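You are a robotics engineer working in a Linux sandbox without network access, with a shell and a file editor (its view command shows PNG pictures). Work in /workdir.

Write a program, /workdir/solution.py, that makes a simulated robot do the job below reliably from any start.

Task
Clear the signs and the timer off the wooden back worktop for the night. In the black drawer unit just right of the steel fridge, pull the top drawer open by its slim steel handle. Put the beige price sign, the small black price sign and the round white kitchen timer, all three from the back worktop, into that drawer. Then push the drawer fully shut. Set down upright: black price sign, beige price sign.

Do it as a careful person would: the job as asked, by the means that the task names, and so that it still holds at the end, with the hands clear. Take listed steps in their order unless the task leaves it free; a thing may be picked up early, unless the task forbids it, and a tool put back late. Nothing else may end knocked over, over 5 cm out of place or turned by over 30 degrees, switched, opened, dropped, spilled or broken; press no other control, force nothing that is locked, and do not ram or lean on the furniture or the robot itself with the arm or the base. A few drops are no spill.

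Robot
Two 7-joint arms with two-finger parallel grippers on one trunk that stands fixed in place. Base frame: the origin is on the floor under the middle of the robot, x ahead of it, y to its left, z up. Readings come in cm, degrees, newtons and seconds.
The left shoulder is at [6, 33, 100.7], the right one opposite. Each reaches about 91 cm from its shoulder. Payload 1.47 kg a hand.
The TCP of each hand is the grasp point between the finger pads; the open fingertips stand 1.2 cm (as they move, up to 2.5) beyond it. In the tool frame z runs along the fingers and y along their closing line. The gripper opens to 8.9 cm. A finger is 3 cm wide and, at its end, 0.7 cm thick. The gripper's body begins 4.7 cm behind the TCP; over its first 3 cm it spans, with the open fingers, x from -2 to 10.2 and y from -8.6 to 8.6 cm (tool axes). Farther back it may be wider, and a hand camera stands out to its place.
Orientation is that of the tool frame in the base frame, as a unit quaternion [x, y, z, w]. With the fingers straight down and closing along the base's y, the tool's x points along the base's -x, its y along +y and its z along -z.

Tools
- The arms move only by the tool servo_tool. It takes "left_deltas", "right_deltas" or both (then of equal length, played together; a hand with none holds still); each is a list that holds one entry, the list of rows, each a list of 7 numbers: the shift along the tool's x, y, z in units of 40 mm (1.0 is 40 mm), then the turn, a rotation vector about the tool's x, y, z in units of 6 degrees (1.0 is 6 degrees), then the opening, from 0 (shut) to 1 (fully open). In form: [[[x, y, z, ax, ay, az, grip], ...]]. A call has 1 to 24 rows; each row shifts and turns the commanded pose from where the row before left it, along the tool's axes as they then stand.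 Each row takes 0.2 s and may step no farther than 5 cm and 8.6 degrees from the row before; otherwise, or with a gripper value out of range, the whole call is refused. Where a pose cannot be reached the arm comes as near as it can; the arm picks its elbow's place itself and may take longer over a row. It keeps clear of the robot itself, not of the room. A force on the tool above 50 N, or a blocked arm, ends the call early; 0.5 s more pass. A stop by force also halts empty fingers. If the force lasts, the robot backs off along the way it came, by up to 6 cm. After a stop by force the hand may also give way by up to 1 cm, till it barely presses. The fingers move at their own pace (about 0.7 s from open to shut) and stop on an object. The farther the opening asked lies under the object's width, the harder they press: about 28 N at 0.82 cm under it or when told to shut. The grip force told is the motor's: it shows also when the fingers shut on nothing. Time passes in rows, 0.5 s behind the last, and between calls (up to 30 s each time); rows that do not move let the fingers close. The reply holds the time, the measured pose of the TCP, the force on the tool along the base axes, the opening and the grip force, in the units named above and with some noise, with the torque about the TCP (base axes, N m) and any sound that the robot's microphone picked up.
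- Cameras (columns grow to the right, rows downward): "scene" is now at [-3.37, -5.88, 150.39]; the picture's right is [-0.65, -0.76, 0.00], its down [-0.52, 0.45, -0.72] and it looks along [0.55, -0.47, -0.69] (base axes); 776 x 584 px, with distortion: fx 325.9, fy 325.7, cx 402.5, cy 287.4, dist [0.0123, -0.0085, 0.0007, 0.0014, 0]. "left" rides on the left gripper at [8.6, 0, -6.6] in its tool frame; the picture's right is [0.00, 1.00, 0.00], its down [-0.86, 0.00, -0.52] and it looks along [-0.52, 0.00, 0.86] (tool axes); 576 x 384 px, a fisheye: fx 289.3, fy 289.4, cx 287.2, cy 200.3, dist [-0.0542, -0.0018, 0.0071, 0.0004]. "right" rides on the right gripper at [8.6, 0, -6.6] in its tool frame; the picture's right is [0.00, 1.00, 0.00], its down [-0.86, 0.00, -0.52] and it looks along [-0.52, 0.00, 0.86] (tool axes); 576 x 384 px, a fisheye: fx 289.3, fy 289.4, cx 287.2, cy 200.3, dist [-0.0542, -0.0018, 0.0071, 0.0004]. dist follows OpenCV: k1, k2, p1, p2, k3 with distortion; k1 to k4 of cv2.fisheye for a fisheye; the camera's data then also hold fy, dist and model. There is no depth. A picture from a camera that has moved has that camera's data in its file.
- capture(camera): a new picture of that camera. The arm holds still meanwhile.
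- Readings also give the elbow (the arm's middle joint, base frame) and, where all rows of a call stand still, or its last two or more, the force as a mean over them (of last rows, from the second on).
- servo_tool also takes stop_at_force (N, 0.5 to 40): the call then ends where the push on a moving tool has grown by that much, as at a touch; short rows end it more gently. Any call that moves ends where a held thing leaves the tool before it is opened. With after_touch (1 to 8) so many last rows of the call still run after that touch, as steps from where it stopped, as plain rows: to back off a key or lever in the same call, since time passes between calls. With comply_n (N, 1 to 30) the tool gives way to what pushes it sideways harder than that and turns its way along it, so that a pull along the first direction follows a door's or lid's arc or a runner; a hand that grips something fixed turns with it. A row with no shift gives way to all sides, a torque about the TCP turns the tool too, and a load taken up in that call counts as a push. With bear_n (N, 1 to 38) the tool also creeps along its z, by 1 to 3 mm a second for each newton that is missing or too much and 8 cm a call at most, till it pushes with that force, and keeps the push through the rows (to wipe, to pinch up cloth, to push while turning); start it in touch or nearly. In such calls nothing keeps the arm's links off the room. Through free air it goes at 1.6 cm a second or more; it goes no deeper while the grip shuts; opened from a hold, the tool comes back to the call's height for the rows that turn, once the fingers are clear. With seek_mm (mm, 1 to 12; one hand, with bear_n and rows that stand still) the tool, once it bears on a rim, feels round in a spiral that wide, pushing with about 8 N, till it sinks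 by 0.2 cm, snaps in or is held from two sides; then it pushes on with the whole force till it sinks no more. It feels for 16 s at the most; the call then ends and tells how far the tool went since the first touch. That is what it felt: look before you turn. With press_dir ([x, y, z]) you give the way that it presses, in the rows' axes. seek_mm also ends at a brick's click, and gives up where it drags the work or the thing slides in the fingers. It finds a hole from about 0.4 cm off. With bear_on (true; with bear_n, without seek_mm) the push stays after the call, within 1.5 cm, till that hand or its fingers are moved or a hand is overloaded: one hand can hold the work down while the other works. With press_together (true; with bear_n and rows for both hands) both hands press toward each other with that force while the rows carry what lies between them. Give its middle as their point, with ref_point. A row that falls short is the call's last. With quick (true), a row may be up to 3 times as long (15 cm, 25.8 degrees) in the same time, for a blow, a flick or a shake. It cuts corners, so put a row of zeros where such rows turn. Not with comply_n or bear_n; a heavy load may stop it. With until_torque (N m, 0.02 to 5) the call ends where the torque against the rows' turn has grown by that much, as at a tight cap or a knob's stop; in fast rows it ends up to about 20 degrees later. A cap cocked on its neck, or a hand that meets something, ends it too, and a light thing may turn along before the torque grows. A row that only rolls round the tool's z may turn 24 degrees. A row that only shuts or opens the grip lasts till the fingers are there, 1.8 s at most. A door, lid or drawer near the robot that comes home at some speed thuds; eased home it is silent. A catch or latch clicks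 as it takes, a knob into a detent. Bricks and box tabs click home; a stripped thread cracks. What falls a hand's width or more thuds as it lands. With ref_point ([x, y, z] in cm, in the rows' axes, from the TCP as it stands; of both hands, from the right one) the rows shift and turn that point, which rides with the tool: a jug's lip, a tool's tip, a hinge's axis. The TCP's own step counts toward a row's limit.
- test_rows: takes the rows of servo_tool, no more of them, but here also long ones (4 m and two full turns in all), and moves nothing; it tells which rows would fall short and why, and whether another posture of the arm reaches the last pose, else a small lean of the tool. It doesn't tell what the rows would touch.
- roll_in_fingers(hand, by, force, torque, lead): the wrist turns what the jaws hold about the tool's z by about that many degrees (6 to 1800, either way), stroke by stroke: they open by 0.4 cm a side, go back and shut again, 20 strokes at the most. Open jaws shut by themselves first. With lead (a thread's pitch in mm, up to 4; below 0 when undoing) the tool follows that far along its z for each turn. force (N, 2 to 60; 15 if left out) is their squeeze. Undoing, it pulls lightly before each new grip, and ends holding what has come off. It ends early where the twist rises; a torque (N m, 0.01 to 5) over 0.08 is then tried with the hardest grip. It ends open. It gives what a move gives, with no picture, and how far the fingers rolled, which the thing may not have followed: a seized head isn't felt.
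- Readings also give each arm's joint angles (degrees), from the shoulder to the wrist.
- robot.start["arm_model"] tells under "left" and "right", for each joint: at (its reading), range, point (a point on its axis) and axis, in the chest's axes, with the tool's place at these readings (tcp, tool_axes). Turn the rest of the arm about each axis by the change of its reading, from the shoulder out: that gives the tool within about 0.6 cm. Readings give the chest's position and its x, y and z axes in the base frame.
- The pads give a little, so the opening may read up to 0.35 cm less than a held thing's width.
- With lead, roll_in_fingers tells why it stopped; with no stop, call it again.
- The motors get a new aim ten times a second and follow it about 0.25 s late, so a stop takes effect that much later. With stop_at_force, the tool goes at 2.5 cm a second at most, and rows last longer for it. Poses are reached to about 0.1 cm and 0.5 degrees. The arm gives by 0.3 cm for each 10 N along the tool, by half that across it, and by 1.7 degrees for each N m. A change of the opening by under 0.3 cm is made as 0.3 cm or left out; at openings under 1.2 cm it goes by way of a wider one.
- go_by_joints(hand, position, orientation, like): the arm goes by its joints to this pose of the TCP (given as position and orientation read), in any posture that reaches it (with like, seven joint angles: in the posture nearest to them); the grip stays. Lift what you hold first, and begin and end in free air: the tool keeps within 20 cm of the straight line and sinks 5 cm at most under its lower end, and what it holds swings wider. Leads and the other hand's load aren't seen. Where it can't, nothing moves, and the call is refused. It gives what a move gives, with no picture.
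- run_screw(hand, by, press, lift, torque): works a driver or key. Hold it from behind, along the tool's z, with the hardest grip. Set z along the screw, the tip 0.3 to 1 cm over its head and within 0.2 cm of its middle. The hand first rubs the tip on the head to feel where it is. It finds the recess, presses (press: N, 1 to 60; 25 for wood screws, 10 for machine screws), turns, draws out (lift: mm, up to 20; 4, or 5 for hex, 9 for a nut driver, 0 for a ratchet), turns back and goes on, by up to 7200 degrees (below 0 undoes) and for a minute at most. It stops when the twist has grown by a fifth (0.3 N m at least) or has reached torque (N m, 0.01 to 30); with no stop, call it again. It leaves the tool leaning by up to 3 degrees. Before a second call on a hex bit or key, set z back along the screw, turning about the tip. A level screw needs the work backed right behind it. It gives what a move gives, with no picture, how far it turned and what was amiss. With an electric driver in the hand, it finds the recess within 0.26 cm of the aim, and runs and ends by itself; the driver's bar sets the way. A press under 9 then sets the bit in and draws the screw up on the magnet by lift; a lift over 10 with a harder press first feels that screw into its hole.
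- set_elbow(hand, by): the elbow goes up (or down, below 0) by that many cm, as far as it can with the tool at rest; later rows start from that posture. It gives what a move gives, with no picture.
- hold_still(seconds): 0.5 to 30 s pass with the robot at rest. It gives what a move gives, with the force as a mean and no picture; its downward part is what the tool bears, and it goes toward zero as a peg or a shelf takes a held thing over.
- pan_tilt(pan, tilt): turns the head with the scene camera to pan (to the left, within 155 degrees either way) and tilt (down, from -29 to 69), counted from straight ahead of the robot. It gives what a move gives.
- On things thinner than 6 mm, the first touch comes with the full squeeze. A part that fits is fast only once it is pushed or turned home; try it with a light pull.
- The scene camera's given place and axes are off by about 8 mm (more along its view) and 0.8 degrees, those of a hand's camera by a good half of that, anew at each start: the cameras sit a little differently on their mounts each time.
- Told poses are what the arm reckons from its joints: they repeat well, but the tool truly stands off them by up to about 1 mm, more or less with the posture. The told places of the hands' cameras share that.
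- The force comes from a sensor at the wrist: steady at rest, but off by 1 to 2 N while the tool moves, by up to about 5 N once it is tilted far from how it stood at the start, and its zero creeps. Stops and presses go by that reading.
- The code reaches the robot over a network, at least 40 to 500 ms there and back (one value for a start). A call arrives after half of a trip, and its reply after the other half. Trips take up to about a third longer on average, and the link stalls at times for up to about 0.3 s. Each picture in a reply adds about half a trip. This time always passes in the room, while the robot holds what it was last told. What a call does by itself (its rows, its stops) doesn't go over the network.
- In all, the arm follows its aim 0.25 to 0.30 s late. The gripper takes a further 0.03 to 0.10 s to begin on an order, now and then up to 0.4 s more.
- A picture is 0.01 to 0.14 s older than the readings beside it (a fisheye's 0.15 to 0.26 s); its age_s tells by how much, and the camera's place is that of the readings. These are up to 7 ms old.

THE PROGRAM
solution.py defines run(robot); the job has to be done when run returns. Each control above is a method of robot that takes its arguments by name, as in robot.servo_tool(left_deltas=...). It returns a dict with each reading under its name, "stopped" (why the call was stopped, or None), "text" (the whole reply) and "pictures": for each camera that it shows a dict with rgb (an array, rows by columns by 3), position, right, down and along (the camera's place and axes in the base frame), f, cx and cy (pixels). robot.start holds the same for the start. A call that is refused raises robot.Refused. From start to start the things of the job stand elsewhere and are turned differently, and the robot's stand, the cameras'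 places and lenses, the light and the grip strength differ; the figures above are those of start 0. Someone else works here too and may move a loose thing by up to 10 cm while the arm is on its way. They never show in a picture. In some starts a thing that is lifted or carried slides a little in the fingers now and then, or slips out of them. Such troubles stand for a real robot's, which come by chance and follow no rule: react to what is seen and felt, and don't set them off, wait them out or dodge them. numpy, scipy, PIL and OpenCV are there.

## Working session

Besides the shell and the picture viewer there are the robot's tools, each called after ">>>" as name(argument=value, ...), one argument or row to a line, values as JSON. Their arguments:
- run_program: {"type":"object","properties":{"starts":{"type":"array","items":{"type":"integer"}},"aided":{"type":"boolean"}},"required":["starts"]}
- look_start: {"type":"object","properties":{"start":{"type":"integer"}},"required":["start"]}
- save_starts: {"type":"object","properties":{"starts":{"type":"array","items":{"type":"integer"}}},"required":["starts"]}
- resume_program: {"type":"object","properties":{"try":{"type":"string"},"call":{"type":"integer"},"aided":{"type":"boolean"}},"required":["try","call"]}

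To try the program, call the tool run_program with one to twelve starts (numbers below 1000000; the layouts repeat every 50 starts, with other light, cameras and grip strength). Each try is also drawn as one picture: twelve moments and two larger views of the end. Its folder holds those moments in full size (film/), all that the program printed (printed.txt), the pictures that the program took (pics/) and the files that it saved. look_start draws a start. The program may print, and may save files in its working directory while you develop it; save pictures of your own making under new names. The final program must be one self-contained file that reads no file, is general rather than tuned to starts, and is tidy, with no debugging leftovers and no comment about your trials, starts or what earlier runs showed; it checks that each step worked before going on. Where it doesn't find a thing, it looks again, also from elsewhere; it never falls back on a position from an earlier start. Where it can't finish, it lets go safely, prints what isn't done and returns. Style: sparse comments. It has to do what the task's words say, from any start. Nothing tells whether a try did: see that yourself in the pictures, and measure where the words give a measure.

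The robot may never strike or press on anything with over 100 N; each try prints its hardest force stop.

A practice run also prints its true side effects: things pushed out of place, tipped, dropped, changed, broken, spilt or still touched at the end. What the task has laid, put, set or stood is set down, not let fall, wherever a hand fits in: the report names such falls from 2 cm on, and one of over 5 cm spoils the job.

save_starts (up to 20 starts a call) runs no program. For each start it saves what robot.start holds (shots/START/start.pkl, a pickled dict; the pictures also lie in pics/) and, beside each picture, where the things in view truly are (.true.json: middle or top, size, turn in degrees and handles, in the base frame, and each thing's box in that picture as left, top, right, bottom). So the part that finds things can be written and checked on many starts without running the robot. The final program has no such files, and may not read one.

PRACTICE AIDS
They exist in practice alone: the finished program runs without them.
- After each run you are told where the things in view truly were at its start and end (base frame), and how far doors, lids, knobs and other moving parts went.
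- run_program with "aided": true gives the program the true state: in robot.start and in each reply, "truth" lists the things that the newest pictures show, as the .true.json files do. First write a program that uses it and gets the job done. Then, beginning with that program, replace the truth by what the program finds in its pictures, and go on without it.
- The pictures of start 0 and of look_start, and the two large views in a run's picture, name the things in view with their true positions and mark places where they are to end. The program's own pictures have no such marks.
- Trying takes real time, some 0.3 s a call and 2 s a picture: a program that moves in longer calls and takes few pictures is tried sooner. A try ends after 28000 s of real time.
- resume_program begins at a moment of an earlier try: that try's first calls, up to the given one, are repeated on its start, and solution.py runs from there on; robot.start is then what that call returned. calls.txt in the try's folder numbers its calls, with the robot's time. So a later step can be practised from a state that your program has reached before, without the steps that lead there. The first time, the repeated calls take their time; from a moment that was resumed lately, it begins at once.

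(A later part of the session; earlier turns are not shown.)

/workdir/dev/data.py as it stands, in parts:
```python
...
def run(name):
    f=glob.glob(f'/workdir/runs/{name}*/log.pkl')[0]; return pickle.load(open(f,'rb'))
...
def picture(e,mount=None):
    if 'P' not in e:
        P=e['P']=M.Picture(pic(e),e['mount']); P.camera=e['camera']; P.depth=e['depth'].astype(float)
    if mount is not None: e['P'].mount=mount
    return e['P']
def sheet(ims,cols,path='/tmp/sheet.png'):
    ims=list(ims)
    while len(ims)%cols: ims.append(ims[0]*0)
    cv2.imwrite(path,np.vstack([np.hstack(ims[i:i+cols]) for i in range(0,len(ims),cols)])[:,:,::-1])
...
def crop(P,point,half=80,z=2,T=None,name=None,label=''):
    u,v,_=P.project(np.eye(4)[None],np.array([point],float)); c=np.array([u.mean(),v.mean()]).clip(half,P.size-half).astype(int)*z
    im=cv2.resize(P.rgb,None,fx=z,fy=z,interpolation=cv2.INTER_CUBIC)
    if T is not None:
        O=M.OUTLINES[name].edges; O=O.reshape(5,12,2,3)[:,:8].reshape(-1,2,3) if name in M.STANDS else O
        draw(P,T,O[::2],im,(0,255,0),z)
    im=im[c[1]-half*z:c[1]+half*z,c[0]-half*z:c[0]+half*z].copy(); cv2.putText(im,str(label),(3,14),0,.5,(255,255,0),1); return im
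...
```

```bash
cd /workdir; cat src/f_job.py; cat src/x_drop.py; cat src/y_debug.py; cat dev/notes.sh dev/data.py dev/state.py
```

```text
class Job(Watcher):
    def __init__(self, robot):
        super().__init__(robot)
        self.reserved = []
        self.staged = {name: [] for name in STOWING_ORDER}
        self.alarms = dict.fromkeys(STOWING_ORDER, 0)
        self.tips = self.shoves = self.turns = 0
        self.stowed, self.parted = set(), set()

    def slide(self, goal):
        """Take the drawer by its handle to `goal`, in as many strokes as the arms need."""
        body = self.body
        for _ in range(6):
            if abs(self.out - goal) < (2.5 if goal else 0.8):
                return
            rooms = {hand: self.room(hand) + self.others() for hand in HANDS}
            for hand, way, path, end in plan_stroke(self.arms, self.out, goal, rooms):
                if self.go(hand, path[0], HANDLE_OPENING):
                    break
            else:
                raise Failure('no arm reaches the handle')
            if body.move(hand, way[0]) and body.move(hand, way[2], stop_at_force=10) and 0.7 < body.grip(hand, 0) < 1.5:
                self.stroke(hand, way[2], end)
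            body.grip(hand, HANDLE_OPENING)
            body.move(hand, body.tool(hand) @ shift(z=-7))
            self.measure_drawer()
        raise Failure('the drawer does not go where it should')

    def stroke(self, hand, start, end):
        """Gently, so that what stands in the drawer stays standing; the last of the way home goes by force."""
        body, travel = self.body, self.out - (end or 1.0)
        ease = (1 - np.cos(np.linspace(0, np.pi, 24)[1:])) / 2
        if body.move(hand, shift(ease * travel) @ start) and not end:
            body.press(hand, (1, 0, 0), 14, 3.0)
        self.set_out(self.out - (body.tool(hand) - start)[0, 3])

    def plan(self, name, detour, avoid=()):
        """The best grasp and carry: straight into the drawer, or first to a handier place."""
        T, others, bases = self.things[name], self.others(name), supports(self.out)
        rooms = {hand: self.room(hand) + drawer_solids(self.out) for hand in HANDS}
        targets = ((drawer_spots(name, self.out, avoid), 0),
                   (worktop_spots(name, self.arms, self.staged[name]), detour))
        best, least = None, np.inf
        for twists, rocks, floor in PINCH_KINDS[:None if name in STANDS and attitude_of(name, T)[0] == UPRIGHT else 1]:
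            if least < floor:
                break
            found = []
            for hand, arm in self.arms.items():
                pinches = timer_pinches(T) if name == TIMER else sign_pinches(name, T, twists, rocks, arm)
                found += grasps(arm, hand, name, pinches, rooms[hand], bases, others)
            for grasp in distinct(name, found, 8):
                for spots, extra in targets:
                    if grasp.cost + extra + 1.2 < least:
                        carry = plan_carry(self.arms[grasp.hand], grasp.path[-1], name, grasp.seat, grasp.hold,
                                           spots, rooms[grasp.hand], bases, others)
                        if carry and grasp.cost + 0.6 * carry.cost + extra < least:
                            best, least = (grasp, carry), grasp.cost + 0.6 * carry.cost + extra
        return best

    def reserve(self):
        """Keep the signs away from where the wide open hand is to leave the timer."""
        plan = self.plan(TIMER, np.inf)
        if plan:
            balls = gripper_balls(RELEASES[TIMER])
            self.reserved = thing_solids(TIMER, plan[1].end) + [
                Solid((0, 0, 0, 0, -r, 15), pose(c), r) for c, r in zip(apply(plan[1].way[-1], balls[:, :3]), balls[:, 3])]

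    def holds(self, hand, name):
        return abs(self.body.width(hand) - GRIP_WIDTHS[name]) < (0.5 if name == TIMER else 0.2)

    def pick(self, name, grasp):
        body, hand = self.body, grasp.hand
        if not self.go(hand, grasp.path[0], grasp.opening):
            return False
        ready = body.move(hand, grasp.way[:3], step=1.5) and body.arrived(hand, grasp.way[2])
        if not ready or self.alarms[name] < 3 and not self.undisturbed(name, hand):
            self.alarms[name] += ready
            body.move(hand, grasp.way[1::-1], step=1.5)
            return False
        if body.move(hand, grasp.way[-1], stop_at_force=8):
            if grasp.spans[0] > 1 and name != TIMER:
                spans = np.maximum(np.minimum(grasp.spans, grasp.opening), 1.3)
                body.move(hand, grasp.closing[[0, 0, 0, 1, 2, 3, 4, 5, 6]], step=0.3,
                          openings=np.concatenate([np.linspace(grasp.opening, spans[0], 4)[1:], spans[1:]]))
            body.grip(hand, 0)
            if self.holds(hand, name):
                return True
            body.grip(hand, grasp.opening)
        body.move(hand, grasp.way[-2::-1], step=1.5)
        return False

    def carry(self, name, grasp, way):
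        """Bring the held thing to the end of the way, or back if that is barred, and set it down."""
        body, hand, end = self.body, grasp.hand, way[-1]
        if not (body.move(hand, way[1:5], step=1.5) and self.holds(hand, name)
                and body.move(hand, way[5:-4], step=1.8) and body.arrived(hand, way[-5])):
            body.grip(hand, 0)
            here, end = np.linalg.norm((way - body.tool(hand))[1:, :3, 3], axis=1).argmin(), way[0]
            if self.holds(hand, name):
                body.move(hand, way[1:][here::-1], step=1.5)
        zero = body.force(hand)
        if self.holds(hand, name) and (body.tool(hand) - end)[2, 3] > 3.5:
            body.move(hand, shift(z=3) @ end, stop_at_force=5)
        self.set_down(hand, RELEASES[name], zero)
        x, y, _, yaw = placement(body.tool(hand) @ inverse(grasp.hold))[:4]
        self.things[name] = level((x, y, yaw), WORKTOP if x > 0 else DRAWER_FLOOR)
        if x > 0:
            self.staged[name].append(self.things[name])
        body.move(hand, shift(z=np.clip(WORKTOP + 3 - body.tool(hand)[2, 3], 7.5, 13)) @ body.tool(hand), step=1.5)

    def set_down(self, hand, opening, zero):
        """Lower what the hand holds till it rests, and let go."""
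        for _ in range(3):
            if self.body.width(hand) < 0.1:
                return
            if self.body.press(hand, BELOW, 4, 3.0, zero) > 2:
                break
        self.body.grip(hand, opening)

    def bear_on(self, touch, force):
        """Set the shut fingertips on the thing; gives the force sensor's zero, or None if they miss it."""
        body, hand = self.body, touch.hand
        if not self.go(hand, touch.path[0], 0):
            return None
        if body.move(hand, touch.way[0]) and body.move(hand, touch.way[1], stop_at_force=6):
            zero = body.force(hand)
            if body.press(hand, BELOW, force, 3.0, zero) > force / 2 and (touch.way[2] - body.tool(hand))[2, 3] < 1.6:
                return zero
        body.move(hand, touch.way[0])
        return None

    def stand_up(self, name):
        """One step toward getting a fallen sign back onto its foot; False if there is none to try."""
        attitude, frame = attitude_of(name, self.things[name])
        inside = in_drawer(frame)
        near = drawer_solids(self.out) + self.others(name) + [Solid(WORKTOP_SLAB)] * inside
        rooms = {hand: self.room(hand) + near for hand in HANDS}
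        righting, shoves = plan_righting(self.arms, name, attitude, frame, rooms), []
        if not righting or righting.cost > 7 or self.tips > 2:
            if self.widen(name):
                return True
            x, y = grid(np.arange(11 - self.out, -3, 2.0) if inside else np.arange(7, 24, 3.0), np.arange(-14, 15, 3.5))
            options = plan_shoves(self.arms, name, attitude, frame, rooms, stack(x, y, frame[2, 3]))
            shoves = list(islice(options, 1 + self.shoves % 4))
        if shoves:
            self.tips, self.shoves = 0, self.shoves + 1
            self.shove(name, *shoves[-1])
        elif not (righting and self.tip(name, righting)) and attitude == ON_FACE:
            self.things[name] = turned_round(name, self.things[name])
            self.turns += 1
        return bool(shoves or righting or attitude == ON_FACE and self.turns % 2)

    def shove(self, name, touch, force):
        body, hand, move = self.body, touch.hand, pose((touch.way[3] - touch.way[2])[:3, 3])
        if force:
            zero = self.bear_on(touch, force)
            if zero is None:
                return
            body.move(hand, move @ body.tool(hand), step=0.5, **body.bearing(hand, BELOW, force, zero))
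        elif self.go(hand, touch.path[0], 0):
            body.move(hand, touch.way[:4], stop_at_force=4)
        else:
            return
        body.move(hand, shift(z=11) @ body.tool(hand))
        self.things[name] = move @ self.things[name]

    def tip(self, name, touch):
        """Draw the sign's crest along till it sinks; False if the fingers find no crest."""
        attitude, frame = attitude_of(name, self.things[name])
        body, hand, depth, force = self.body, touch.hand, STANDS[name][2], RIGHTING_FORCE[attitude]
        zero = self.bear_on(touch, force)
        if zero is None:
            return False
        self.tips += 1
        top = body.tool(hand)[2, 3]
        for _ in range(round(3 * depth) + 3):
            ahead = pose(-0.5 * frame[:3, 1]) @ body.tool(hand)
            if not body.move(hand, ahead, step=0.1, **body.bearing(hand, BELOW, force, zero)):
                break
            if top - body.tool(hand)[2, 3] > SINK[attitude] * depth:
                self.things[name] = standing(name, attitude, frame)
                break
        body.move(hand, pose((0, 0, 10) - frame[:3, 1]) @ body.tool(hand), step=0.5)
        return True

    def widen(self, name):
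        """Bring a thing in the drawer away from the worktop; False if it is far enough or the drawer goes no farther."""
        T = self.things[name]
        if not in_drawer(T) or middle(name, T)[0] < -9 or self.widest - self.out < 3:
            return False
        goal, self.widest = self.widest, self.out
        self.slide(goal)
        return True

    def make_room(self, name):
        """Move a near neighbour to another place in the drawer; False if there is none to move."""
        zone = Solid((0, 0, 0, 0, -5, 5), pose(middle(name, self.things[name])), 11)
        depths = {other: ball_clearance(thing_balls(other), self.things[other][None], [zone])[0] for other in self.stowed}
        for other in sorted(depths, key=depths.get):
            if depths[other] < 0 and (name, other) not in self.parted:
                self.parted.add((name, other))
                self.look_at(other)
                plan = self.plan(other, np.inf, [zone])
                if plan and self.pick(other, plan[0]):
                    self.carry(other, plan[0], plan[1].way)
                    return True
        return False

    def bring_in(self, name, detour):
        """Take the thing to the drawer or to a handier place; False if no hand can take it."""
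        plan = self.plan(name, detour, self.reserved * (name != TIMER))
        if plan and self.pick(name, plan[0]):
            self.carry(name, plan[0], plan[1].way)
        return bool(plan)

    def put_away(self, name):
        """Look, and do the next thing that it needs, till it is seen upright in the drawer; gives the steps taken."""
        self.tips = self.shoves = self.turns = 0
        for step in range(14):
            self.look_at(name)
            attitude, _ = attitude_of(name, self.things[name])
            if attitude == UPRIGHT and in_drawer(self.things[name]):
                return step
            tried = self.stand_up(name) if attitude in (ON_BACK, ON_FACE) else self.bring_in(name, 5 + 10 * step)
            if not (tried or self.widen(name) or self.make_room(name)):
                raise Failure(f'no hand gets at the {name}')
        raise Failure(f'the {name} does not come to stand in the drawer')

    def work(self):
        self.survey()
        self.slide(min(self.widest, 29))
        self.reserve()
        todo, rounds = list(STOWING_ORDER), 0
        while todo and rounds < 9:
            name, rounds, steps = todo.pop(0), rounds + 1, 1
            self.stowed.discard(name)
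            try:
                steps = self.put_away(name)
                self.stowed.add(name)
            except Failure as failure:
                print(f'Left for now: {failure}.')
            # Work on one thing may have upset or freed the others.
            todo += [other for other in STOWING_ORDER if steps and other != name and other not in todo]
        self.slide(0)
        for hand in HANDS:
            self.park(hand)

    def let_go(self):
        for hand in HANDS:
            if self.body.opening[hand] == 0:
                self.set_down(hand, min(self.body.width(hand) + 2.5, OPEN), self.body.force(hand))
                self.body.move(hand, self.body.tool(hand) @ shift(z=-7))


def run(robot):
    job, undone = Job(robot), []
    try:
        job.work()
    except Exception as error:
        print(f'Stopped: {error}.')
        undone.append('shutting the drawer')
        job.let_go()
    undone[:0] = [f'putting away the {name}' for name in STOWING_ORDER if name not in job.stowed]
    print('Not done: ' + ', '.join(undone) + '.' if undone else 'Done.')

_put = Job.put_away
def put_away(self, name):
    steps = _put(self, name)
    done = self.__dict__.setdefault('dropped', set())
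    if name in done: return steps
    done.add(name); body = self.body
    rng = np.random.default_rng(int(abs(body.mount[0, 3]) * 1000) + len(done) + 177)
    keep = globals()['drawer_spots']
    aim = np.array([rng.uniform(12 - self.out, -2), rng.uniform(-13, 13), rng.uniform(-180, 180)])
    def spots(*a):
        s, c = keep(*a); return s, 0.25 * np.linalg.norm(s[:, :2] - aim[:2], axis=1) + np.abs((s[:, 3] - aim[2] + 180) % 360 - 180) / 60
    globals()['drawer_spots'] = spots
    plan = self.plan(name, np.inf); globals()['drawer_spots'] = keep
    if not plan or not self.pick(name, plan[0]): log('NO DROP', name); return 1 + _put(self, name)
    grasp, way = plan[0], plan[1].way; hand = grasp.hand; arm = self.arms[hand]
    body.move(hand, way[1:5], step=1.5); body.move(hand, way[5:21], step=1.8)
    U = body.tool(hand) @ inverse(grasp.hold); now = body.tool(hand)
    solids = self.room(hand) + drawer_solids(self.out) + supports(self.out) + self.others(name)
    if name == BEIGE: tries = [(shift(x, 0, -z), turn('x', r)) for x in (5, 2.5, 0) for z in (0,) for r in rng.permutation([-30, 25, 40])]
    else: tries = [(shift(0, 0, -z), turn('y', r * s)) for r in (70, 55) for z in (12, 9, 6) for s in (1, -1)]
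    for move, spin in tries:
        F = pose(now[:3, 3], (U if name in STANDS else now)[:3, :3]); T = move @ F @ spin @ inverse(F) @ now
        mid = F @ spin @ inverse(F) @ now
        n = np.linspace(0, 1, 7)[1:]; w = np.array([now] + [now @ pose(R=Rotation.from_rotvec(k * rotation_vector(inverse(now) @ mid), degrees=True).as_matrix()) for k in n] + [T])
        path, ok = arm.follow(w[None], body.joints(hand)[None])
        if ok[0] and arm.clearance(path[0], 7 if name == TIMER else 4, solids).min() > 0.2 and ball_clearance(thing_balls(name), w @ inverse(grasp.hold), solids).min() > 0.3:
            body.move(hand, [mid, T], step=1); break
    log('DROP', name, placement(body.tool(hand) @ inverse(grasp.hold)), 't', body.reading['time_s'])
    body.grip(hand, RELEASES[name] + 0.3)
    x, y, _, yaw = placement(U)[:4]; self.things[name] = level((x, y, yaw), WORKTOP if x > 0 else DRAWER_FLOOR)
    body.move(hand, shift(z=9) @ body.tool(hand), step=1.5)
    _put(self, name); log('RECOVERED', name, 't', body.reading['time_s']); return 1
Job.put_away = put_away


import pickle, time, traceback
np.set_printoptions(precision=1, suppress=True, linewidth=220)
LOG, TEXT, TRUTH, LOUD, KEEP = [], [], [], False, True
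def log(*a):
    TEXT.append(' '.join('%.2f' % x if isinstance(x, (float, np.floating)) else str(x) for x in a) + '\n')
    if LOUD: print(TEXT[-1], end='')
def after(cls, name):
    def deco(f):
        old = getattr(cls, name)
        def new(self, *a, **k):
            t = time.process_time()
            try: r = old(self, *a, **k)
            except Exception as e:
                if not getattr(e, 'told', 0): log('RAISED', name, repr(e), '' if isinstance(e, Failure) else traceback.format_exc()); e.told = 1
                raise
            self.cpu = time.process_time() - t
            f(self, r, *a, **k); return r
        setattr(cls, name, new)
    return deco
def where(name, T):
    att, F = attitude_of(name, T); return '%s %s' % (placement(F)[:4], '' if att == UPRIGHT else att)
@after(Body, 'servo')
def _(s, r, hand, rows, **o):
    if not r: log('STOP', hand, s.reading['time_s'], s.tool(hand)[:3, 3], list(o), s.reading['stopped'][:110])
@after(Body, 'swing')
def _(s, r, hand, a, b):
    if not r: log('SWING', hand, s.reading['time_s'], a.round(), b.round(), s.joints(hand).round(), s.reading['stopped'])
@after(Body, 'travel')
def _(s, r, hand, goal, solids):
    if not r: log('NO WAY', hand, s.joints(hand).round(), goal.round())
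@after(Body, 'arrived')
def _(s, r, hand, T):
    if not r: log('SHORT', hand, *apart(s.tool(hand), T))
@after(Body, 'set_mount')
def _(s, r, mount): log('mount', placement(mount)[[0, 1, 3]])
@after(Body, 'press')
def _(s, r, hand, d, force, *a): log('  press', float(r), s.tool(hand)[:3, 3], s.width(hand))
_init = Picture.__init__
def init(self, data, mount): _init(self, data, mount); self.data = data
Picture.__init__ = init
@after(Watcher, 'picture')
def _(s, r, camera, data=None):
    if KEEP:
        d = dict(r.data); d['png'] = cv2.imencode('.jpg', d.pop('rgb'), [cv2.IMWRITE_JPEG_QUALITY, 97])[1]; r.number = len(LOG)
        LOG.append(dict(cam=camera, pic=d, camera=r.camera, mount=s.body.mount, things=dict(s.things), out=s.out, depth=r.depth.astype(np.float16), t=s.body.reading['time_s'], truth=TRUTH[:]))
@after(Watcher, 'look')
def _(s, r, target, distance, wish):
    if not r: log('NO VIEW', np.array(target))
@after(Watcher, 'sight')
def _(s, r, name, pictures, *a):
    log(' sight', name, [getattr(p, 'number', 0) for p in pictures], where(name, r[0][1]), [round(v) for v, _ in r])
@after(Watcher, 'confirm')
def _(s, r, name):
    if not r: log('UNCONFIRMED', name)
    for t in TRUTH:
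        if t['name'] == {BEIGE: 'beige price sign', BLACK: 'price sign', TIMER: 'kitchen timer'}.get(name) and 'centre' in t:
            c = apply(s.body.mount, [t['centre']])[0]; T = s.things[name]
            m = apply(T, [(0, 0, 1.7) if name == TIMER else (0, {BEIGE: 1.85, BLACK: 1.15}[name], {BEIGE: 4.0, BLACK: 2.85}[name])])[0]
            if np.linalg.norm(c - m) > 0.9: log('WRONG', name, 'true', c, t.get('yaw'), 'mine', m, where(name, T))
@after(Watcher, 'measure_drawer')
def _(s, r, *a): log('drawer', float(s.out), 'pic', len(LOG) - 1, 't', s.body.reading['time_s'])
@after(Job, 'stroke')
def _(s, r, hand, *a): log('stroke', hand, float(s.out), s.body.width(hand))
@after(Watcher, 'strays')
def _(s, r, p, name):
    if r: log('STRAYS', r, getattr(p, 'number', 0))
@after(Watcher, 'undisturbed')
def _(s, r, name, hand):
    if not r: log('ALARM', name, len(LOG) - 1)
@after(Job, 'plan')
def _(s, r, name, detour, *a):
    if r is None: return log('NO PLAN', name, detour)
    g, c = r
    log('plan', name, g.hand, g.cost, g.opening, 'pitch', np.degrees(np.arcsin(-g.way[-1][2, 2])).round(), (placement(g.seat) - placement(s.things[name]) + 180)[3:5] % 360 - 180, c.cost, placement(c.end)[:4], 'cpu %.0f' % s.cpu)
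@after(Job, 'pick')
def _(s, r, name, g): log('picked' if r else 'NOT PICKED', name, s.body.width(g.hand), 't', s.body.reading['time_s'])
@after(Job, 'carry')
def _(s, r, name, g, way): log('carried' if s.body.opening[g.hand] else 'LOST', name, where(name, s.things[name]))
@after(Job, 'widen')
def _(s, r, name):
    if r: log('WIDEN', name)
@after(Job, 'make_room')
def _(s, r, name): log('ROOM', name, r)
@after(Job, 'tip')
def _(s, r, name, t): log('TIP', name, r, t.hand, t.cost, where(name, s.things[name]))
@after(Job, 'shove')
def _(s, r, name, t, force): log('SHOVE', force, (t.way[3] - t.way[2])[:2, 3], name, t.hand, t.cost, where(name, s.things[name]))
_run = run
class Proxy:
    def __init__(s, robot): s.r = robot
    def __getattr__(s, k): return getattr(s.r, k)
    def capture(s, **k):
        r = s.r.capture(**k); TRUTH[:] = r.get('truth') or []; return r
def run(robot):
    try: _run(Proxy(robot))
    finally:
        log('cpu', time.process_time())
        if KEEP: open('notes.txt', 'w').write(''.join(TEXT)); pickle.dump(LOG, open('log.pkl', 'wb'))
for d in runs/$1_*; do echo "== $d"; grep -v "^ sight\|^  press\|^mount\|^picked\|^carried\|^stroke\|^drawer\|^cpu${2:+\\|^plan}" $d/notes.txt | cut -c1-140 | sed 's/ \+/ /g'; done
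import sys,pickle,glob,time; sys.path[:0]=['/workdir/dev']
import numpy as np,cv2
from fake import module,Fake
M,g=module('a_geom.py','b_plan.py','c_vision.py','d_body.py','e_watch.py','f_job.py')
np.set_printoptions(precision=1,suppress=True,linewidth=200)
def run(name):
    f=glob.glob(f'/workdir/runs/{name}*/log.pkl')[0]; return pickle.load(open(f,'rb'))
def pic(e):
    d=dict(e['pic']); d['rgb']=cv2.imdecode(d.pop('png'),1); return d
def picture(e,mount=None):
    if 'P' not in e:
        P=e['P']=M.Picture(pic(e),e['mount']); P.camera=e['camera']; P.depth=e['depth'].astype(float)
    if mount is not None: e['P'].mount=mount
    return e['P']
def sheet(ims,cols,path='/tmp/sheet.png'):
    ims=list(ims)
    while len(ims)%cols: ims.append(ims[0]*0)
    cv2.imwrite(path,np.vstack([np.hstack(ims[i:i+cols]) for i in range(0,len(ims),cols)])[:,:,::-1])
def draw(P,T,outline,im=None,col=(0,255,0),zoom=1):
    if im is None: im=cv2.resize(P.rgb,None,fx=zoom,fy=zoom,interpolation=cv2.INTER_CUBIC)
    u,v,d=P.project(T[None],outline.reshape(-1,3)); uv=(np.stack([u[0],v[0]],1)+.5)*zoom-.5
    for a,b in uv.reshape(-1,2,2):
        if np.abs(a-b).max()<200*zoom and np.abs(a).max()<2000*zoom: cv2.line(im,tuple((a*16).astype(int).tolist()),tuple((b*16).astype(int).tolist()),col,1,cv2.LINE_AA,4)
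    return im
def crop(P,point,half=80,z=2,T=None,name=None,label=''):
    u,v,_=P.project(np.eye(4)[None],np.array([point],float)); c=np.array([u.mean(),v.mean()]).clip(half,P.size-half).astype(int)*z
    im=cv2.resize(P.rgb,None,fx=z,fy=z,interpolation=cv2.INTER_CUBIC)
    if T is not None:
        O=M.OUTLINES[name].edges; O=O.reshape(5,12,2,3)[:,:8].reshape(-1,2,3) if name in M.STANDS else O
        draw(P,T,O[::2],im,(0,255,0),z)
    im=im[c[1]-half*z:c[1]+half*z,c[0]-half*z:c[0]+half*z].copy(); cv2.putText(im,str(label),(3,14),0,.5,(255,255,0),1); return im
if __name__=='__main__':
    L=run(sys.argv[1]); pt=eval(sys.argv[2]); ns=eval(sys.argv[3]); half=int(sys.argv[4]) if len(sys.argv)>4 else 80
    sheet([crop(picture(L[i],L[-1]['mount']),pt,half,160//half or 1,label=i) for i in ns],4)
from data import *
def job(name,i):
    L=run(name); e=L[i]; lay=int(glob.glob(f'/workdir/runs/{name}*')[0].split('start')[1])%50
    j=g['Job'](Fake(M,lay)); j.body.set_mount(e['mount']); j.plan_rests(); j.things=dict(e['things']); j.out=e['out']; j.unsure=False
    return j,L
def everything(ns):
    ns.update({k:v for k,v in g.items() if k not in ('run','__name__','__file__','__builtins__')})
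```

```bash
cd /workdir; cat runs/031_start76/notes.txt | cut -c1-170 | sed 's/ \+/ /g' | head -120
```

```text
mount [ 0. 0. -0.]
mount [-51.2 -13.2 -0.2]
mount [-52.2 -13.9 0. ]
drawer 3.30 pic 9 t 57.80
 sight mug [3, 4, 5, 6, 7, 8, 9] [ 14.4 12.7 91. -79. ] [613]
 sight jug [3, 4, 5, 6, 7, 8, 9] [ 13. 24.9 91. -99.2] [415]
 sight timer [3, 4, 5, 6, 7, 8, 9] [ 18.2 -23.5 91. -0. ] [526]
 sight beige sign [3, 4, 5, 6, 7, 8, 9] [ 25.4 -23.8 91. -105. ] [701]
 sight black sign [3, 4, 5, 6, 7, 8, 9] [25.7 -3.3 91. 52.3] [232]
stroke right 28.81 1.16
drawer 28.40 pic 10 t 98.30
plan timer right 1.86 8.90 pitch 70.00 [0. 0.] 0.80 [-10.9 -12.5 76.8 -15. ] cpu 2
 sight beige sign [11] [ 25.5 -23.8 91. -104.4] [289, 85, 81, 55, 48]
 sight beige sign [11, 12] [ 25.3 -23.8 91. -103.1] [380, 72, 70, 39, 24]
plan beige sign left 11.02 8.90 pitch 49.00 [15. 46.] 4.84 [-12.9 5. 76.8 -90. ] cpu 15
ALARM beige sign 13
NOT PICKED beige sign 8.87 t 144.20
 sight beige sign [14] [ 32.9 -30.2 91. -100.6] [291, 123, 71, 56, 54]
 sight beige sign [14, 15] [ 33. -30.2 91. -100.1] [505, 86, 64, 59, 51]
plan beige sign right 18.44 8.90 pitch 41.00 [-45. 56.] 4.56 [ -10.9 12.5 76.8 -135. ] cpu 3
NOT PICKED beige sign 8.87 t 193.70
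 sight beige sign [17] [ 29.7 -23.2 91. -146.8] face [310, 203, 83, 36, 35]
 sight beige sign [17, 18] [ 29.6 -23.2 91. -146.1] face [504, 253, 91, 78, 77]
 press 4.80 [ 30.3 -25.1 94.1] 0.00
SHOVE 5 [-20.1 21.4] beige sign right 4.20 [14.1 -8.7 91. 33.9] face
 sight beige sign [19] [14.9 -8.2 91. 40.2] face [304, 200, 140, 106, 105]
 sight beige sign [19, 20] [14.9 -8.1 91. 40.3] face [291, 168, 121, 92, 92]
 press 4.40 [13.1 -7.9 97.4] 0.00
TIP beige sign True right 3.94 [ 14.9 -8.1 91. -139.7] 
 sight beige sign [21] [ 13.6 -7.1 91. -142.5] [387, 121, 120, 120, 88]
 sight beige sign [21, 22] [ 13.6 -7.1 91. -142.5] [640, 89, 86, 80, 64]
STRAYS {'timer'} 21
STRAYS {'timer'} 22
 sight timer [23] [ 16.6 -23.6 91. -0. ] [174, 57]
 sight timer [23, 24] [ 16.7 -23.6 91. -0. ] [334, 58]
plan beige sign right 1.07 4.60 pitch 73.00 [0. 0.] 1.04 [ -12.9 12.5 76.8 -135. ] cpu 1
picked beige sign 0.29 t 354.30
 press 4.40 [-13.9 10. 81.8] 0.29
carried beige sign [ -13. 12.5 76.8 -134.8] 
 sight beige sign [26] [ -13.4 12.6 76.8 -135. ] [203, 84, 75, 69, 57]
 sight beige sign [26, 27] [ -13.1 12.5 76.8 -134.1] [351, 116, 115, 75, 58]
plan beige sign right 0.47 4.60 pitch 78.00 [0. 0.] 1.93 [-14.9 0. 76.8 -60. ] cpu 1
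picked beige sign 0.29 t 422.50
DROP beige sign [ -6.9 1.8 93.8 -60.4 39.9 0.5] t 435.10
 sight beige sign [29] [-22.3 -10.5 76.8 -92.9] [43, 34, 31, 20, -5]
 sight beige sign [29, 30] [ -5.5 4.5 76.8 -74.2] back [109, 23, 19, 9, -10]
 sight beige sign [29, 30, 31] [ -5.2 4.9 76.8 -74. ] back [330, 10, -8, -24, -26]
 press 9.00 [-4.9 5.8 83.4] 0.00
TIP beige sign True right 1.65 [ -9.6 3.6 76.8 -74. ] 
 sight beige sign [32] [ -6.7 5.1 76.8 -82.7] [192, 61, 59, 51, 34]
 sight beige sign [32, 33] [ -6.8 4.9 76.8 -81.7] [232, 30, 27, 24, 23]
RECOVERED beige sign t 523.30
 sight black sign [34] [25.7 -3.3 91. 52.5] [135, 63, 56, 48, 27]
 sight black sign [34, 35] [25.6 -3.2 91. 51.9] [342, 51, 44, 38, 14]
plan black sign left 1.61 4.60 pitch 70.00 [0. 0.] 1.91 [-12.9 5. 76.8 135. ] cpu 4
picked black sign 0.29 t 578.10
 press 0.20 [-13.8 3.9 82. ] 0.29
 press 5.30 [-13.8 3.9 81.5] 0.29
carried black sign [-12.8 4.9 76.8 135. ] 
 sight black sign [37] [-12.7 4.7 76.8 135.7] [237, 53, 50, 48, 23]
 sight black sign [37, 38] [-12.8 4.7 76.8 136.1] [316, 51, 42, 40, 40]
plan black sign right 1.45 4.60 pitch 74.00 [0. 0.] 2.65 [-10.9 0. 76.8 120. ] cpu 2
picked black sign 0.29 t 645.70
DROP black sign [-13.1 3.9 84.2 119.9 0.1 -69.8] t 658.90
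 sight black sign [40] [-14.6 5.5 76.8 126.2] [224, 79, 75, 70, 52]
 sight black sign [40, 41] [-14.6 5.4 76.8 125.5] [262, 49, 47, 44, 25]
RECOVERED black sign t 694.80
 sight timer [42] [ 16.7 -23.3 91. -0. ] [264, 69]
 sight timer [42, 43] [ 16.6 -23.4 91. -0. ] [498, 64]
plan timer left 1.66 8.90 pitch 70.00 [0. 0.] 0.51 [-10.9 -12.5 76.8 -0. ] cpu 1
picked timer 6.21 t 728.50
 press 0.30 [-11.1 -12.2 81. ] 6.21
 press 5.00 [-11.1 -12.2 80.6] 6.21
carried timer [-10.8 -12.5 76.8 0. ] 
 sight timer [45] [-10.7 -12.6 76.8 -0. ] [102, 41]
 sight timer [45, 46] [-10.9 -12.6 76.8 -0. ] [226, 36]
plan timer left 1.34 8.90 pitch 90.00 [0. 0.] 3.36 [ -12.9 -5. 76.8 -105. ] cpu 5
picked timer 6.15 t 787.00
DROP timer [-15.9 -2.9 89.7 -78.6 -61.7 42.9] t 800.80
 sight timer [48] [-4.9 -9.2 76.8 -0. ] [135, 72]
 sight timer [48, 49] [-4.8 -9.2 76.8 -0. ] [172, 60]
WRONG timer true [-4.7 -9.2 81.2] -142.00 mine [-4.8 -9.2 78.5] [-4.8 -9.2 76.8 -0. ] 
RECOVERED timer t 814.40
 sight beige sign [50] [ -6.7 5.1 76.8 -82.3] [219, 80, 70, 43, 25]
 sight beige sign [50, 51] [ -6.8 4.9 76.8 -80.8] [236, 64, 41, 37, 25]
 sight black sign [52] [-14.7 5.9 76.8 126.2] [247, 63, 62, 58, 21]
 sight black sign [52, 53] [-14.7 5.9 76.8 126.8] [249, 30, 27, 27, 5]
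stroke right 4.87 1.16
drawer 5.70 pic 54 t 883.40
 press 14.60 [-1.2 -4.1 80.7] 1.16
stroke right 0.91 1.16
drawer 0.00 pic 55 t 916.10
cpu 117.70
```

```bash
cd /workdir; ls runs/031_start76 runs/031_start76/film | head -50; cat runs/031_start76/calls.txt | sed -n 1,90p | cut -c1-150
```

```text
runs/031_start76:
calls.txt
film
film.png
log.pkl
notes.txt
pics
printed.txt
solution.py

runs/031_start76/film:
00_0s.png
01_40s.png
02_66s.png
03_104s.png
04_162s.png
05_227s.png
06_286s.png
07_406s.png
08_564s.png
09_734s.png
10_819s.png
11_922s.png
1 7.6 s go_by_joints
2 9.8 s go_by_joints
3 10.0 s capture
4 14.0 s go_by_joints
5 16.9 s go_by_joints
6 19.4 s go_by_joints
7 19.8 s capture
8 23.6 s go_by_joints
9 23.9 s capture
10 27.3 s go_by_joints
11 29.6 s go_by_joints
12 31.0 s go_by_joints
13 33.7 s go_by_joints
14 34.0 s capture
15 36.5 s go_by_joints
16 40.3 s go_by_joints
17 42.5 s go_by_joints
18 42.8 s capture
19 45.7 s go_by_joints
20 47.2 s go_by_joints
21 49.4 s go_by_joints
22 49.7 s capture
23 52.1 s go_by_joints
24 54.5 s go_by_joints
25 56.2 s go_by_joints
26 57.8 s go_by_joints
27 58.1 s capture
28 65.7 s go_by_joints
29 67.3 s go_by_joints
30 69.6 s servo_tool
31 71.8 s go_by_joints
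32 73.7 s go_by_joints
33 75.9 s go_by_joints
34 76.9 s servo_tool
35 80.5 s servo_tool
36 82.0 s servo_tool
37 87.4 s servo_tool
38 89.1 s servo_tool
39 90.6 s servo_tool
40 94.9 s go_by_joints
41 96.8 s go_by_joints
42 98.3 s servo_tool
43 98.6 s capture
44 103.6 s go_by_joints
45 106.2 s go_by_joints
46 107.9 s go_by_joints
47 109.7 s go_by_joints
48 110.0 s capture
49 113.4 s go_by_joints
50 115.6 s go_by_joints
51 115.9 s capture
52 136.8 s go_by_joints
53 139.6 s go_by_joints
54 141.5 s servo_tool
55 141.8 s capture
56 144.2 s servo_tool
57 146.8 s go_by_joints
58 147.1 s capture
59 150.0 s go_by_joints
60 151.3 s go_by_joints
61 152.6 s go_by_joints
62 152.9 s capture
63 160.4 s go_by_joints
64 162.3 s go_by_joints
65 164.2 s go_by_joints
66 167.5 s go_by_joints
67 170.3 s go_by_joints
68 173.2 s go_by_joints
69 175.2 s servo_tool
70 175.5 s capture
71 179.3 s servo_tool
72 183.4 s servo_tool
73 187.2 s servo_tool
74 188.8 s servo_tool
75 190.5 s servo_tool
76 193.7 s servo_tool
77 197.1 s go_by_joints
78 197.4 s capture
79 202.1 s go_by_joints
80 204.6 s go_by_joints
81 204.9 s capture
82 208.8 s servo_tool
83 211.9 s go_by_joints
84 214.5 s go_by_joints
85 215.6 s servo_tool
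86 223.4 s servo_tool
87 227.3 s servo_tool
88 232.2 s servo_tool
89 237.1 s servo_tool
90 241.7 s servo_tool
```

```bash
cd /workdir; for s in 72 77; do echo == $s; grep -n "" runs/031_start$s/notes.txt | cut -c1-150 | sed 's/ \+/ /g' | awk '/DROP timer/{p=1} p' | head -32; done
```

```text
== 72
61:DROP timer [ -7.3 11.8 88.6 90.7 -38.8 42.6] t 606.30
62: sight timer [37] [-8.3 13. 76.8 -0. ] [68, 55]
63: sight timer [37, 38] [-9.5 14.4 76.8 -0. ] [68, 47]
64: sight timer [37, 38, 39] [-9.6 14.4 76.8 -0. ] [93, 51]
65: sight timer [37, 38, 39, 40] [ -9.8 16.9 76.8 109.6] left [80, 80]
66:UNCONFIRMED timer
67:WRONG timer true [-8.2 12.9 80. ] 163.00 mine [-8.3 13. 78.5] [-8.3 13. 76.8 -0. ] 
68: sight timer [41, 42, 43, 44, 45, 46, 47, 48, 49, 50] [ -9.5 16.5 76.8 111.4] left [185, 101]
69: sight timer [51] [-9.4 14.4 76.8 -0. ] [124, 56]
70: sight timer [51, 52] [-9.4 14.4 76.8 -0. ] [110, 54]
71: sight timer [51, 52, 53] [-9.6 14.2 76.8 -0. ] [120, 44]
72: sight timer [51, 52, 53, 54] [-9.4 14.3 76.8 -0. ] [122, 47]
73:UNCONFIRMED timer
74:WRONG timer true [-8.2 12.9 80. ] 163.00 mine [-9.6 14.2 78.5] [-9.6 14.2 76.8 -0. ] 
75: sight timer [55, 56, 57, 58, 59, 60, 61, 62, 63, 64] [-9.3 14.5 76.8 -0. ] [109, 85]
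76: sight timer [65] [-9.4 14.3 76.8 -0. ] [154, 60]
77: sight timer [65, 66] [-9.4 14.3 76.8 -0. ] [137, 63]
78:WRONG timer true [-8.2 12.9 80. ] 163.00 mine [-9.4 14.3 78.5] [-9.4 14.3 76.8 -0. ] 
79:RECOVERED timer t 843.50
80: sight beige sign [67] [-13.3 -11. 76.8 -67.1] face [273, 147, 70, 59, 54]
81: sight beige sign [67, 68] [ -5.7 -7.5 76.8 113.6] face [526, 212, 89, 86, 51]
82: sight beige sign [69] [-13.3 -10.9 76.8 -66.1] face [301, 205, 73, 71, 55]
83: sight beige sign [69, 70] [-13.3 -10.8 76.8 -66.8] face [511, 269, 53, 51, 47]
84:ROOM beige sign False
85: sight black sign [71] [ -7.3 7.2 76.8 140.7] [168, 48, 47, 43, 39]
86: sight black sign [71, 72] [ -7.3 7.1 76.8 140.7] [255, 81, 78, 51, 45]
87: sight timer [73] [ -6.3 11. 76.8 -46.4] left [71, 67]
88: sight timer [73, 74] [ -6.3 11. 76.8 -46.4] left [51, 49]
89: sight timer [73, 74, 75] [-8.9 14.6 76.8 -0. ] [71, 32]
90: sight timer [73, 74, 75, 76] [-8.9 14.6 76.8 -0. ] [73, 63]
91:UNCONFIRMED timer
92:WRONG timer true [-8.2 12.9 80. ] 163.00 mine [-7.4 12.2 79.9] [ -6.3 11. 76.8 -46.4] left
== 77
109:DROP timer [-18.4 -3.8 85.9 58.8 38.9 42.7] t 988.40
110: sight timer [62] [ -17.3 -3. 76.8 -140.9] left [84, 70]
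111: sight timer [62, 63] [ -23.9 -3.9 76.8 -168.7] left [70, 62]
112: sight timer [62, 63, 64] [ -18.8 -4.1 76.8 -144.9] left [69, 51]
113: sight timer [62, 63, 64, 65] [ -18.8 -4.3 76.8 -144.8] left [70, 34]
114:UNCONFIRMED timer
115:WRONG timer true [-17.6 -3.2 80. ] -95.00 mine [-16. -1.9 79.9] [ -17.3 -3. 76.8 -140.9] left
116: sight timer [66, 67, 68, 69, 70, 71, 72, 73, 74, 75] [ -21.1 -3.4 76.8 -179.4] left [94, 92]
117: sight timer [76] [-21. -3.1 76.8 176.2] left [64, 60]
118: sight timer [76, 77] [ -21.1 -3.6 76.8 -177. ] left [74, 42]
119: sight timer [76, 77, 78] [-12. 0.9 76.8 38.3] left [67, 25]
120: sight timer [76, 77, 78, 79] [-17.7 -1.5 76.8 85.4] left [77, 6]
121:UNCONFIRMED timer
122:WRONG timer true [-17.6 -3.2 80. ] -95.00 mine [-19.3 -3.3 79.9] [-21. -3.1 76.8 176.2] left
123: sight timer [80, 81, 82, 83, 84, 85, 86, 87, 88, 89] [-18.3 -1. 76.8 115.6] left [115, 42]
124: sight timer [90] [-13.1 -3.5 76.8 1.6] left [85, 58]
125: sight timer [90, 91] [ -24.1 -2.1 76.8 -178.3] left [68, 40]
126: sight timer [90, 91, 92] [ -24.1 -3.1 76.8 -177.5] left [91, 39]
127: sight timer [90, 91, 92, 93] [ -24.1 -3.1 76.8 -177.5] left [73, 24]
128:UNCONFIRMED timer
129:WRONG timer true [-17.6 -3.2 80. ] -95.00 mine [-14.8 -3.5 79.9] [-13.1 -3.5 76.8 1.6] left
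130: sight beige sign [94] [-11.4 -0.5 76.8 -60.5] [286, 85, 78, 64, 39]
131: sight beige sign [94, 95] [-11.5 -0.5 76.8 -60.4] [586, 116, 110, 78, 72]
132:STRAYS {'timer'} 94
133: sight timer [96] [-15.9 -2.7 76.8 -0. ] [94, 82]
134: sight timer [96, 97] [-15.9 -2.7 76.8 -0. ] [71, 70]
135: sight timer [96, 97, 98] [-12.2 -4.8 76.8 -68. ] left [72, 65]
136: sight timer [96, 97, 98, 99] [-12.2 -4.9 76.8 -69. ] left [59, 42]
137:UNCONFIRMED timer
138:WRONG timer true [-17.6 -3.2 80. ] -95.00 mine [-15.9 -2.7 78.5] [-15.9 -2.7 76.8 -0. ] 
139: sight timer [100, 101, 102, 103, 104, 105, 106, 107, 108, 109] [ -21.2 -3.1 76.8 -179.1] left [99, 90]
140: sight timer [110] [-21. -3.3 76.8 178.1] left [88, 56]
```

```bash
cd /workdir; python3 - <<'E'
import sys; sys.path[:0]=['/workdir/dev']
from data import *
L=run('031_start72'); ims=[crop(picture(L[i],L[-1]['mount']),(-8.2,12.9,80),60,2,label=i) for i in (37,38,39,40)]
L=run('031_start77'); ims+=[crop(picture(L[i],L[-1]['mount']),(-17.6,-3.2,80),60,2,label=i) for i in (62,63,64,65)]
sheet(ims,4)
E
```

```text
(no output)
```

View /tmp/sheet.png

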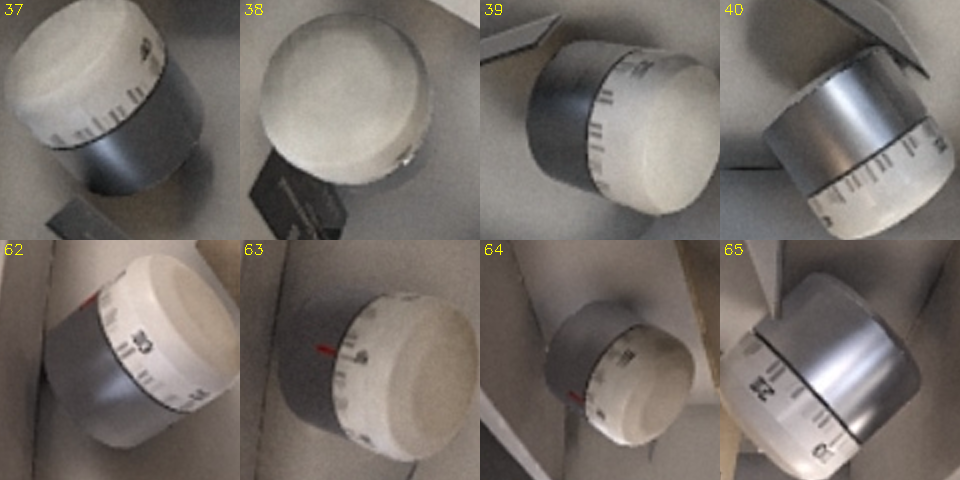

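```bash
cd /workdir; grep -n "" runs/031_start72/notes.txt | cut -c1-150 | sed 's/ \+/ /g' | sed -n 1,40p; echo;  grep -n "" runs/031_start77/notes.txt | cut -c1-150 | sed 's/ \+/ /g' | sed -n 20,75p
```

```text
1:mount [ 0. 0. -0.]
2:mount [-51.8 -20.1 45.4]
3:mount [-52.1 -18.9 45. ]
4:drawer 3.10 pic 9 t 74.30
5: sight mug [3, 4, 5, 6, 7, 8, 9] [ 14.4 18.7 91. -78.6] [874]
6: sight jug [3, 4, 5, 6, 7, 8, 9] [ 13.1 30.9 91. -83.8] [481]
7: sight timer [3, 4, 5, 6, 7, 8, 9] [28.2 -8.4 91. -0. ] [636]
8: sight beige sign [3, 4, 5, 6, 7, 8, 9] [ 10.8 -22.4 91. -100. ] [854]
9: sight black sign [3, 4, 5, 6, 7, 8, 9] [ 3.5 7.1 91. -80.6] [596]
10:stroke right 23.04 1.16
11:drawer 23.10 pic 10 t 117.70
12:plan timer right 1.90 8.90 pitch 70.00 [0. 0.] 5.72 [ -9.6 12.5 76.8 180. ] cpu 2
13: sight beige sign [11] [ 10.7 -22.5 91. -99.5] [182, 71, 65, 56, 47]
14: sight beige sign [11, 12] [ 10.6 -22.4 91. -97.8] [449, 79, 72, 63, 47]
15:plan beige sign right 1.49 4.60 pitch 51.00 [0. 0.] 2.65 [ -7.6 -10. 76.8 -75. ] cpu 1
16:picked beige sign 0.28 t 162.70
17: press -0.20 [-7.9 -4.9 82.6] 0.28
18: press 3.80 [-7.8 -4.9 82.2] 0.32
19:carried beige sign [ -7.6 -10.1 76.8 -75.2] 
20: sight beige sign [14] [ -7.8 -10. 76.8 -74.4] [165, 51, 45, 40, 31]
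21: sight beige sign [14, 15] [ -8. -10. 76.8 -75.5] [408, 103, 62, 48, 42]
22:plan beige sign right 2.31 3.00 pitch 51.00 [0. 0.] 3.73 [ -7.6 -10. 76.8 -75. ] cpu 2
23:picked beige sign 0.28 t 234.20
24:DROP beige sign [ -4.8 -10.5 94.4 -74.7 -30.1 -0. ] t 245.40
25: sight beige sign [17] [ -5.5 -7.5 76.8 113.4] face [288, 161, 50, 45, 44]
26: sight beige sign [17, 18] [ -5.5 -7.4 76.8 113.6] face [414, 175, 44, 35, 33]
27: sight beige sign [19] [-13.2 -11.3 76.8 -65.9] face [235, 79, 72, 54, 54]
28: sight beige sign [19, 20] [-13.3 -10.9 76.8 -66.1] face [479, 206, 85, 76, 49]
29:ROOM beige sign False
30: sight black sign [21] [ 3.4 7.4 91. -81.9] [248, 127, 95, 89, 43]
31: sight black sign [21, 22] [ 3.4 7.3 91. -82.2] [427, 129, 128, 127, 113]
32:plan black sign right 1.53 4.60 pitch 74.00 [0. 0.] 3.98 [ -5.6 5. 76.8 120. ] cpu 4
33:picked black sign 0.28 t 333.90
34: press -0.30 [-7.5 5.6 81.9] 0.28
35: press 5.10 [-7.5 5.6 81.5] 0.28
36:carried black sign [ -5.6 5. 76.8 120.2] 
37: sight black sign [24] [ -5.6 5.1 76.8 121.9] [162, 55, 49, 47, 46]
38: sight black sign [24, 25] [ -5.8 5.1 76.8 121.4] [208, 53, 46, 42, 42]
39:plan black sign right 1.62 4.60 pitch 70.00 [0. 0.] 2.23 [ -5.6 5. 76.8 120. ] cpu 1
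40:picked black sign 0.28 t 403.00

20: sight beige sign [14] [ -13.9 12.5 76.8 -133.5] [263, 123, 108, 53, 37]
21: sight beige sign [14, 15] [ -13.3 11.9 76.8 -135.4] [260, 95, 84, 30, 24]
22:plan beige sign right 0.93 4.60 pitch 78.00 [0. 0.] 2.41 [ -9.5 -5. 76.8 -180. ] cpu 3
23:picked beige sign 0.28 t 203.40
24:DROP beige sign [ -4.4 -7.2 93. 180. 25. -0.1] t 213.30
25: sight beige sign [17] [ -8.8 6.3 76.8 127.4] face [391, 168, 97, 45, 44]
26: sight beige sign [17, 18] [-15.7 1.1 76.8 -52.3] face [558, 207, 84, 76, 31]
27:SHOVE 0 [2.8 1.8] beige sign left 0.33 [-12.9 2.8 76.8 -52.3] face
28: sight beige sign [19] [ -8.8 6.3 76.8 126.7] face [353, 146, 71, 64, 63]
29: sight beige sign [19, 20] [ -8.8 6.2 76.8 126.3] face [561, 252, 59, 49, 47]
30: press 5.10 [-12.1 3.8 79.5] 0.00
31:SHOVE 5 [ 1.8 -2.5] beige sign right 0.16 [-13.6 -1.2 76.8 -53.7] face
32: sight beige sign [21] [-13.5 -1.2 76.8 -52.6] face [356, 201, 117, 56, 53]
33: sight beige sign [21, 22] [ -6.9 3.9 76.8 127. ] face [571, 333, 113, 24, 16]
34: press -0.10 [-12. -0.2 82.6] 0.00
35:TIP beige sign False left 2.68 [-13.5 -1.1 76.8 -53. ] face
36: sight beige sign [23] [ -7.1 4. 76.8 127.3] face [322, 141, 93, 86, 81]
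37: sight beige sign [23, 24] [ -7.1 4. 76.8 127.5] face [474, 200, 98, 84, 78]
38: press 0.10 [-8.9 4.2 83.5] 0.00
39:TIP beige sign False left 5.99 [ -7.1 4. 76.8 127.5] face
40: sight beige sign [25] [ -7.1 3.9 76.8 126.5] face [329, 191, 91, 67, 66]
41: sight beige sign [25, 26] [-13.8 -1.2 76.8 -53.6] face [560, 275, 98, 49, 47]
42: press 0.10 [-12.5 -0.2 82.5] 0.00
43:TIP beige sign False left 2.77 [-13.8 -1.2 76.8 -53.6] face
44: sight beige sign [27] [-13.8 -1.2 76.8 -52.9] face [341, 120, 68, 66, 65]
45: sight beige sign [27, 28] [ -7.1 3.9 76.8 127.3] face [564, 170, 88, 48, 47]
46: press 0.20 [-9. 4.1 83.4] 0.00
47:TIP beige sign False left 6.14 [ -7.1 3.9 76.8 127.3] face
48: sight beige sign [29] [-13.8 -1.1 76.8 -54.1] face [331, 113, 80, 68, 54]
49: sight beige sign [29, 30] [-13.8 -1.1 76.8 -54.6] face [557, 207, 97, 53, 50]
50: press 0.30 [-12.4 -0.1 82.5] 0.00
51:TIP beige sign False left 2.77 [-13.8 -1.1 76.8 -54.6] face
52: sight beige sign [31] [ -7. 3.9 76.8 126.5] face [327, 92, 91, 61, 55]
53: sight beige sign [31, 32] [-13.8 -1.1 76.8 -53.4] face [539, 184, 86, 55, 52]
54:SHOVE 0 [-2. -6.6] beige sign right 0.63 [ -9.1 -2.8 76.8 126.6] face
55: sight beige sign [33] [-17.4 -3.7 76.8 -62.3] face [401, 176, 89, 42, 41]
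56: sight beige sign [33, 34] [-10. 0.2 76.8 117.8] face [738, 281, 82, 70, 62]
57: press 4.40 [-11.8 0.7 83.3] 0.00
58:TIP beige sign True right 3.52 [-10. 0.2 76.8 -62.2] 
59: sight beige sign [35] [-11.4 -0.5 76.8 -60.1] [307, 89, 88, 57, 54]
60: sight beige sign [35, 36] [-11.3 -0.5 76.8 -60.3] [462, 76, 59, 55, 46]
61:RECOVERED beige sign t 550.40
62: sight black sign [37] [ 4.2 -24.1 91. 156.2] [176, 65, 60, 52, 49]
63: sight black sign [37, 38] [ 4. -24. 91. 156.5] [322, 148, 71, 59, 44]
64:plan black sign right 1.59 4.60 pitch 70.00 [0. 0.] 0.80 [ -9.5 15. 76.8 -150. ] cpu 2
65:picked black sign 0.28 t 591.40
66: press 4.60 [-8.8 13.8 81.9] 0.28
67:carried black sign [ -9.5 15. 76.8 -150. ] 
68: sight black sign [40] [ -9.7 15. 76.8 -149. ] [255, 97, 93, 52, 31]
69: sight black sign [40, 41] [ -9.7 15.1 76.8 -148.9] [419, 143, 119, 111, 60]
70:plan black sign left 1.53 4.60 pitch 74.00 [0. 0.] 3.80 [ -15.5 -7.5 76.8 -120. ] cpu 4
71:picked black sign 0.28 t 646.10
72:DROP black sign [ -18.2 -12.2 88.9 -120. 0. -69.9] t 659.50
73: sight black sign [43] [-20.2 -3.3 76.8 -89. ] face [209, 146, 43, 36, 34]
74: sight black sign [43, 44] [-20.3 -3.2 76.8 -90.5] face [355, 140, 55, 47, 39]
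75: press 4.80 [-16.2 -3.9 79.7] 0.00
```

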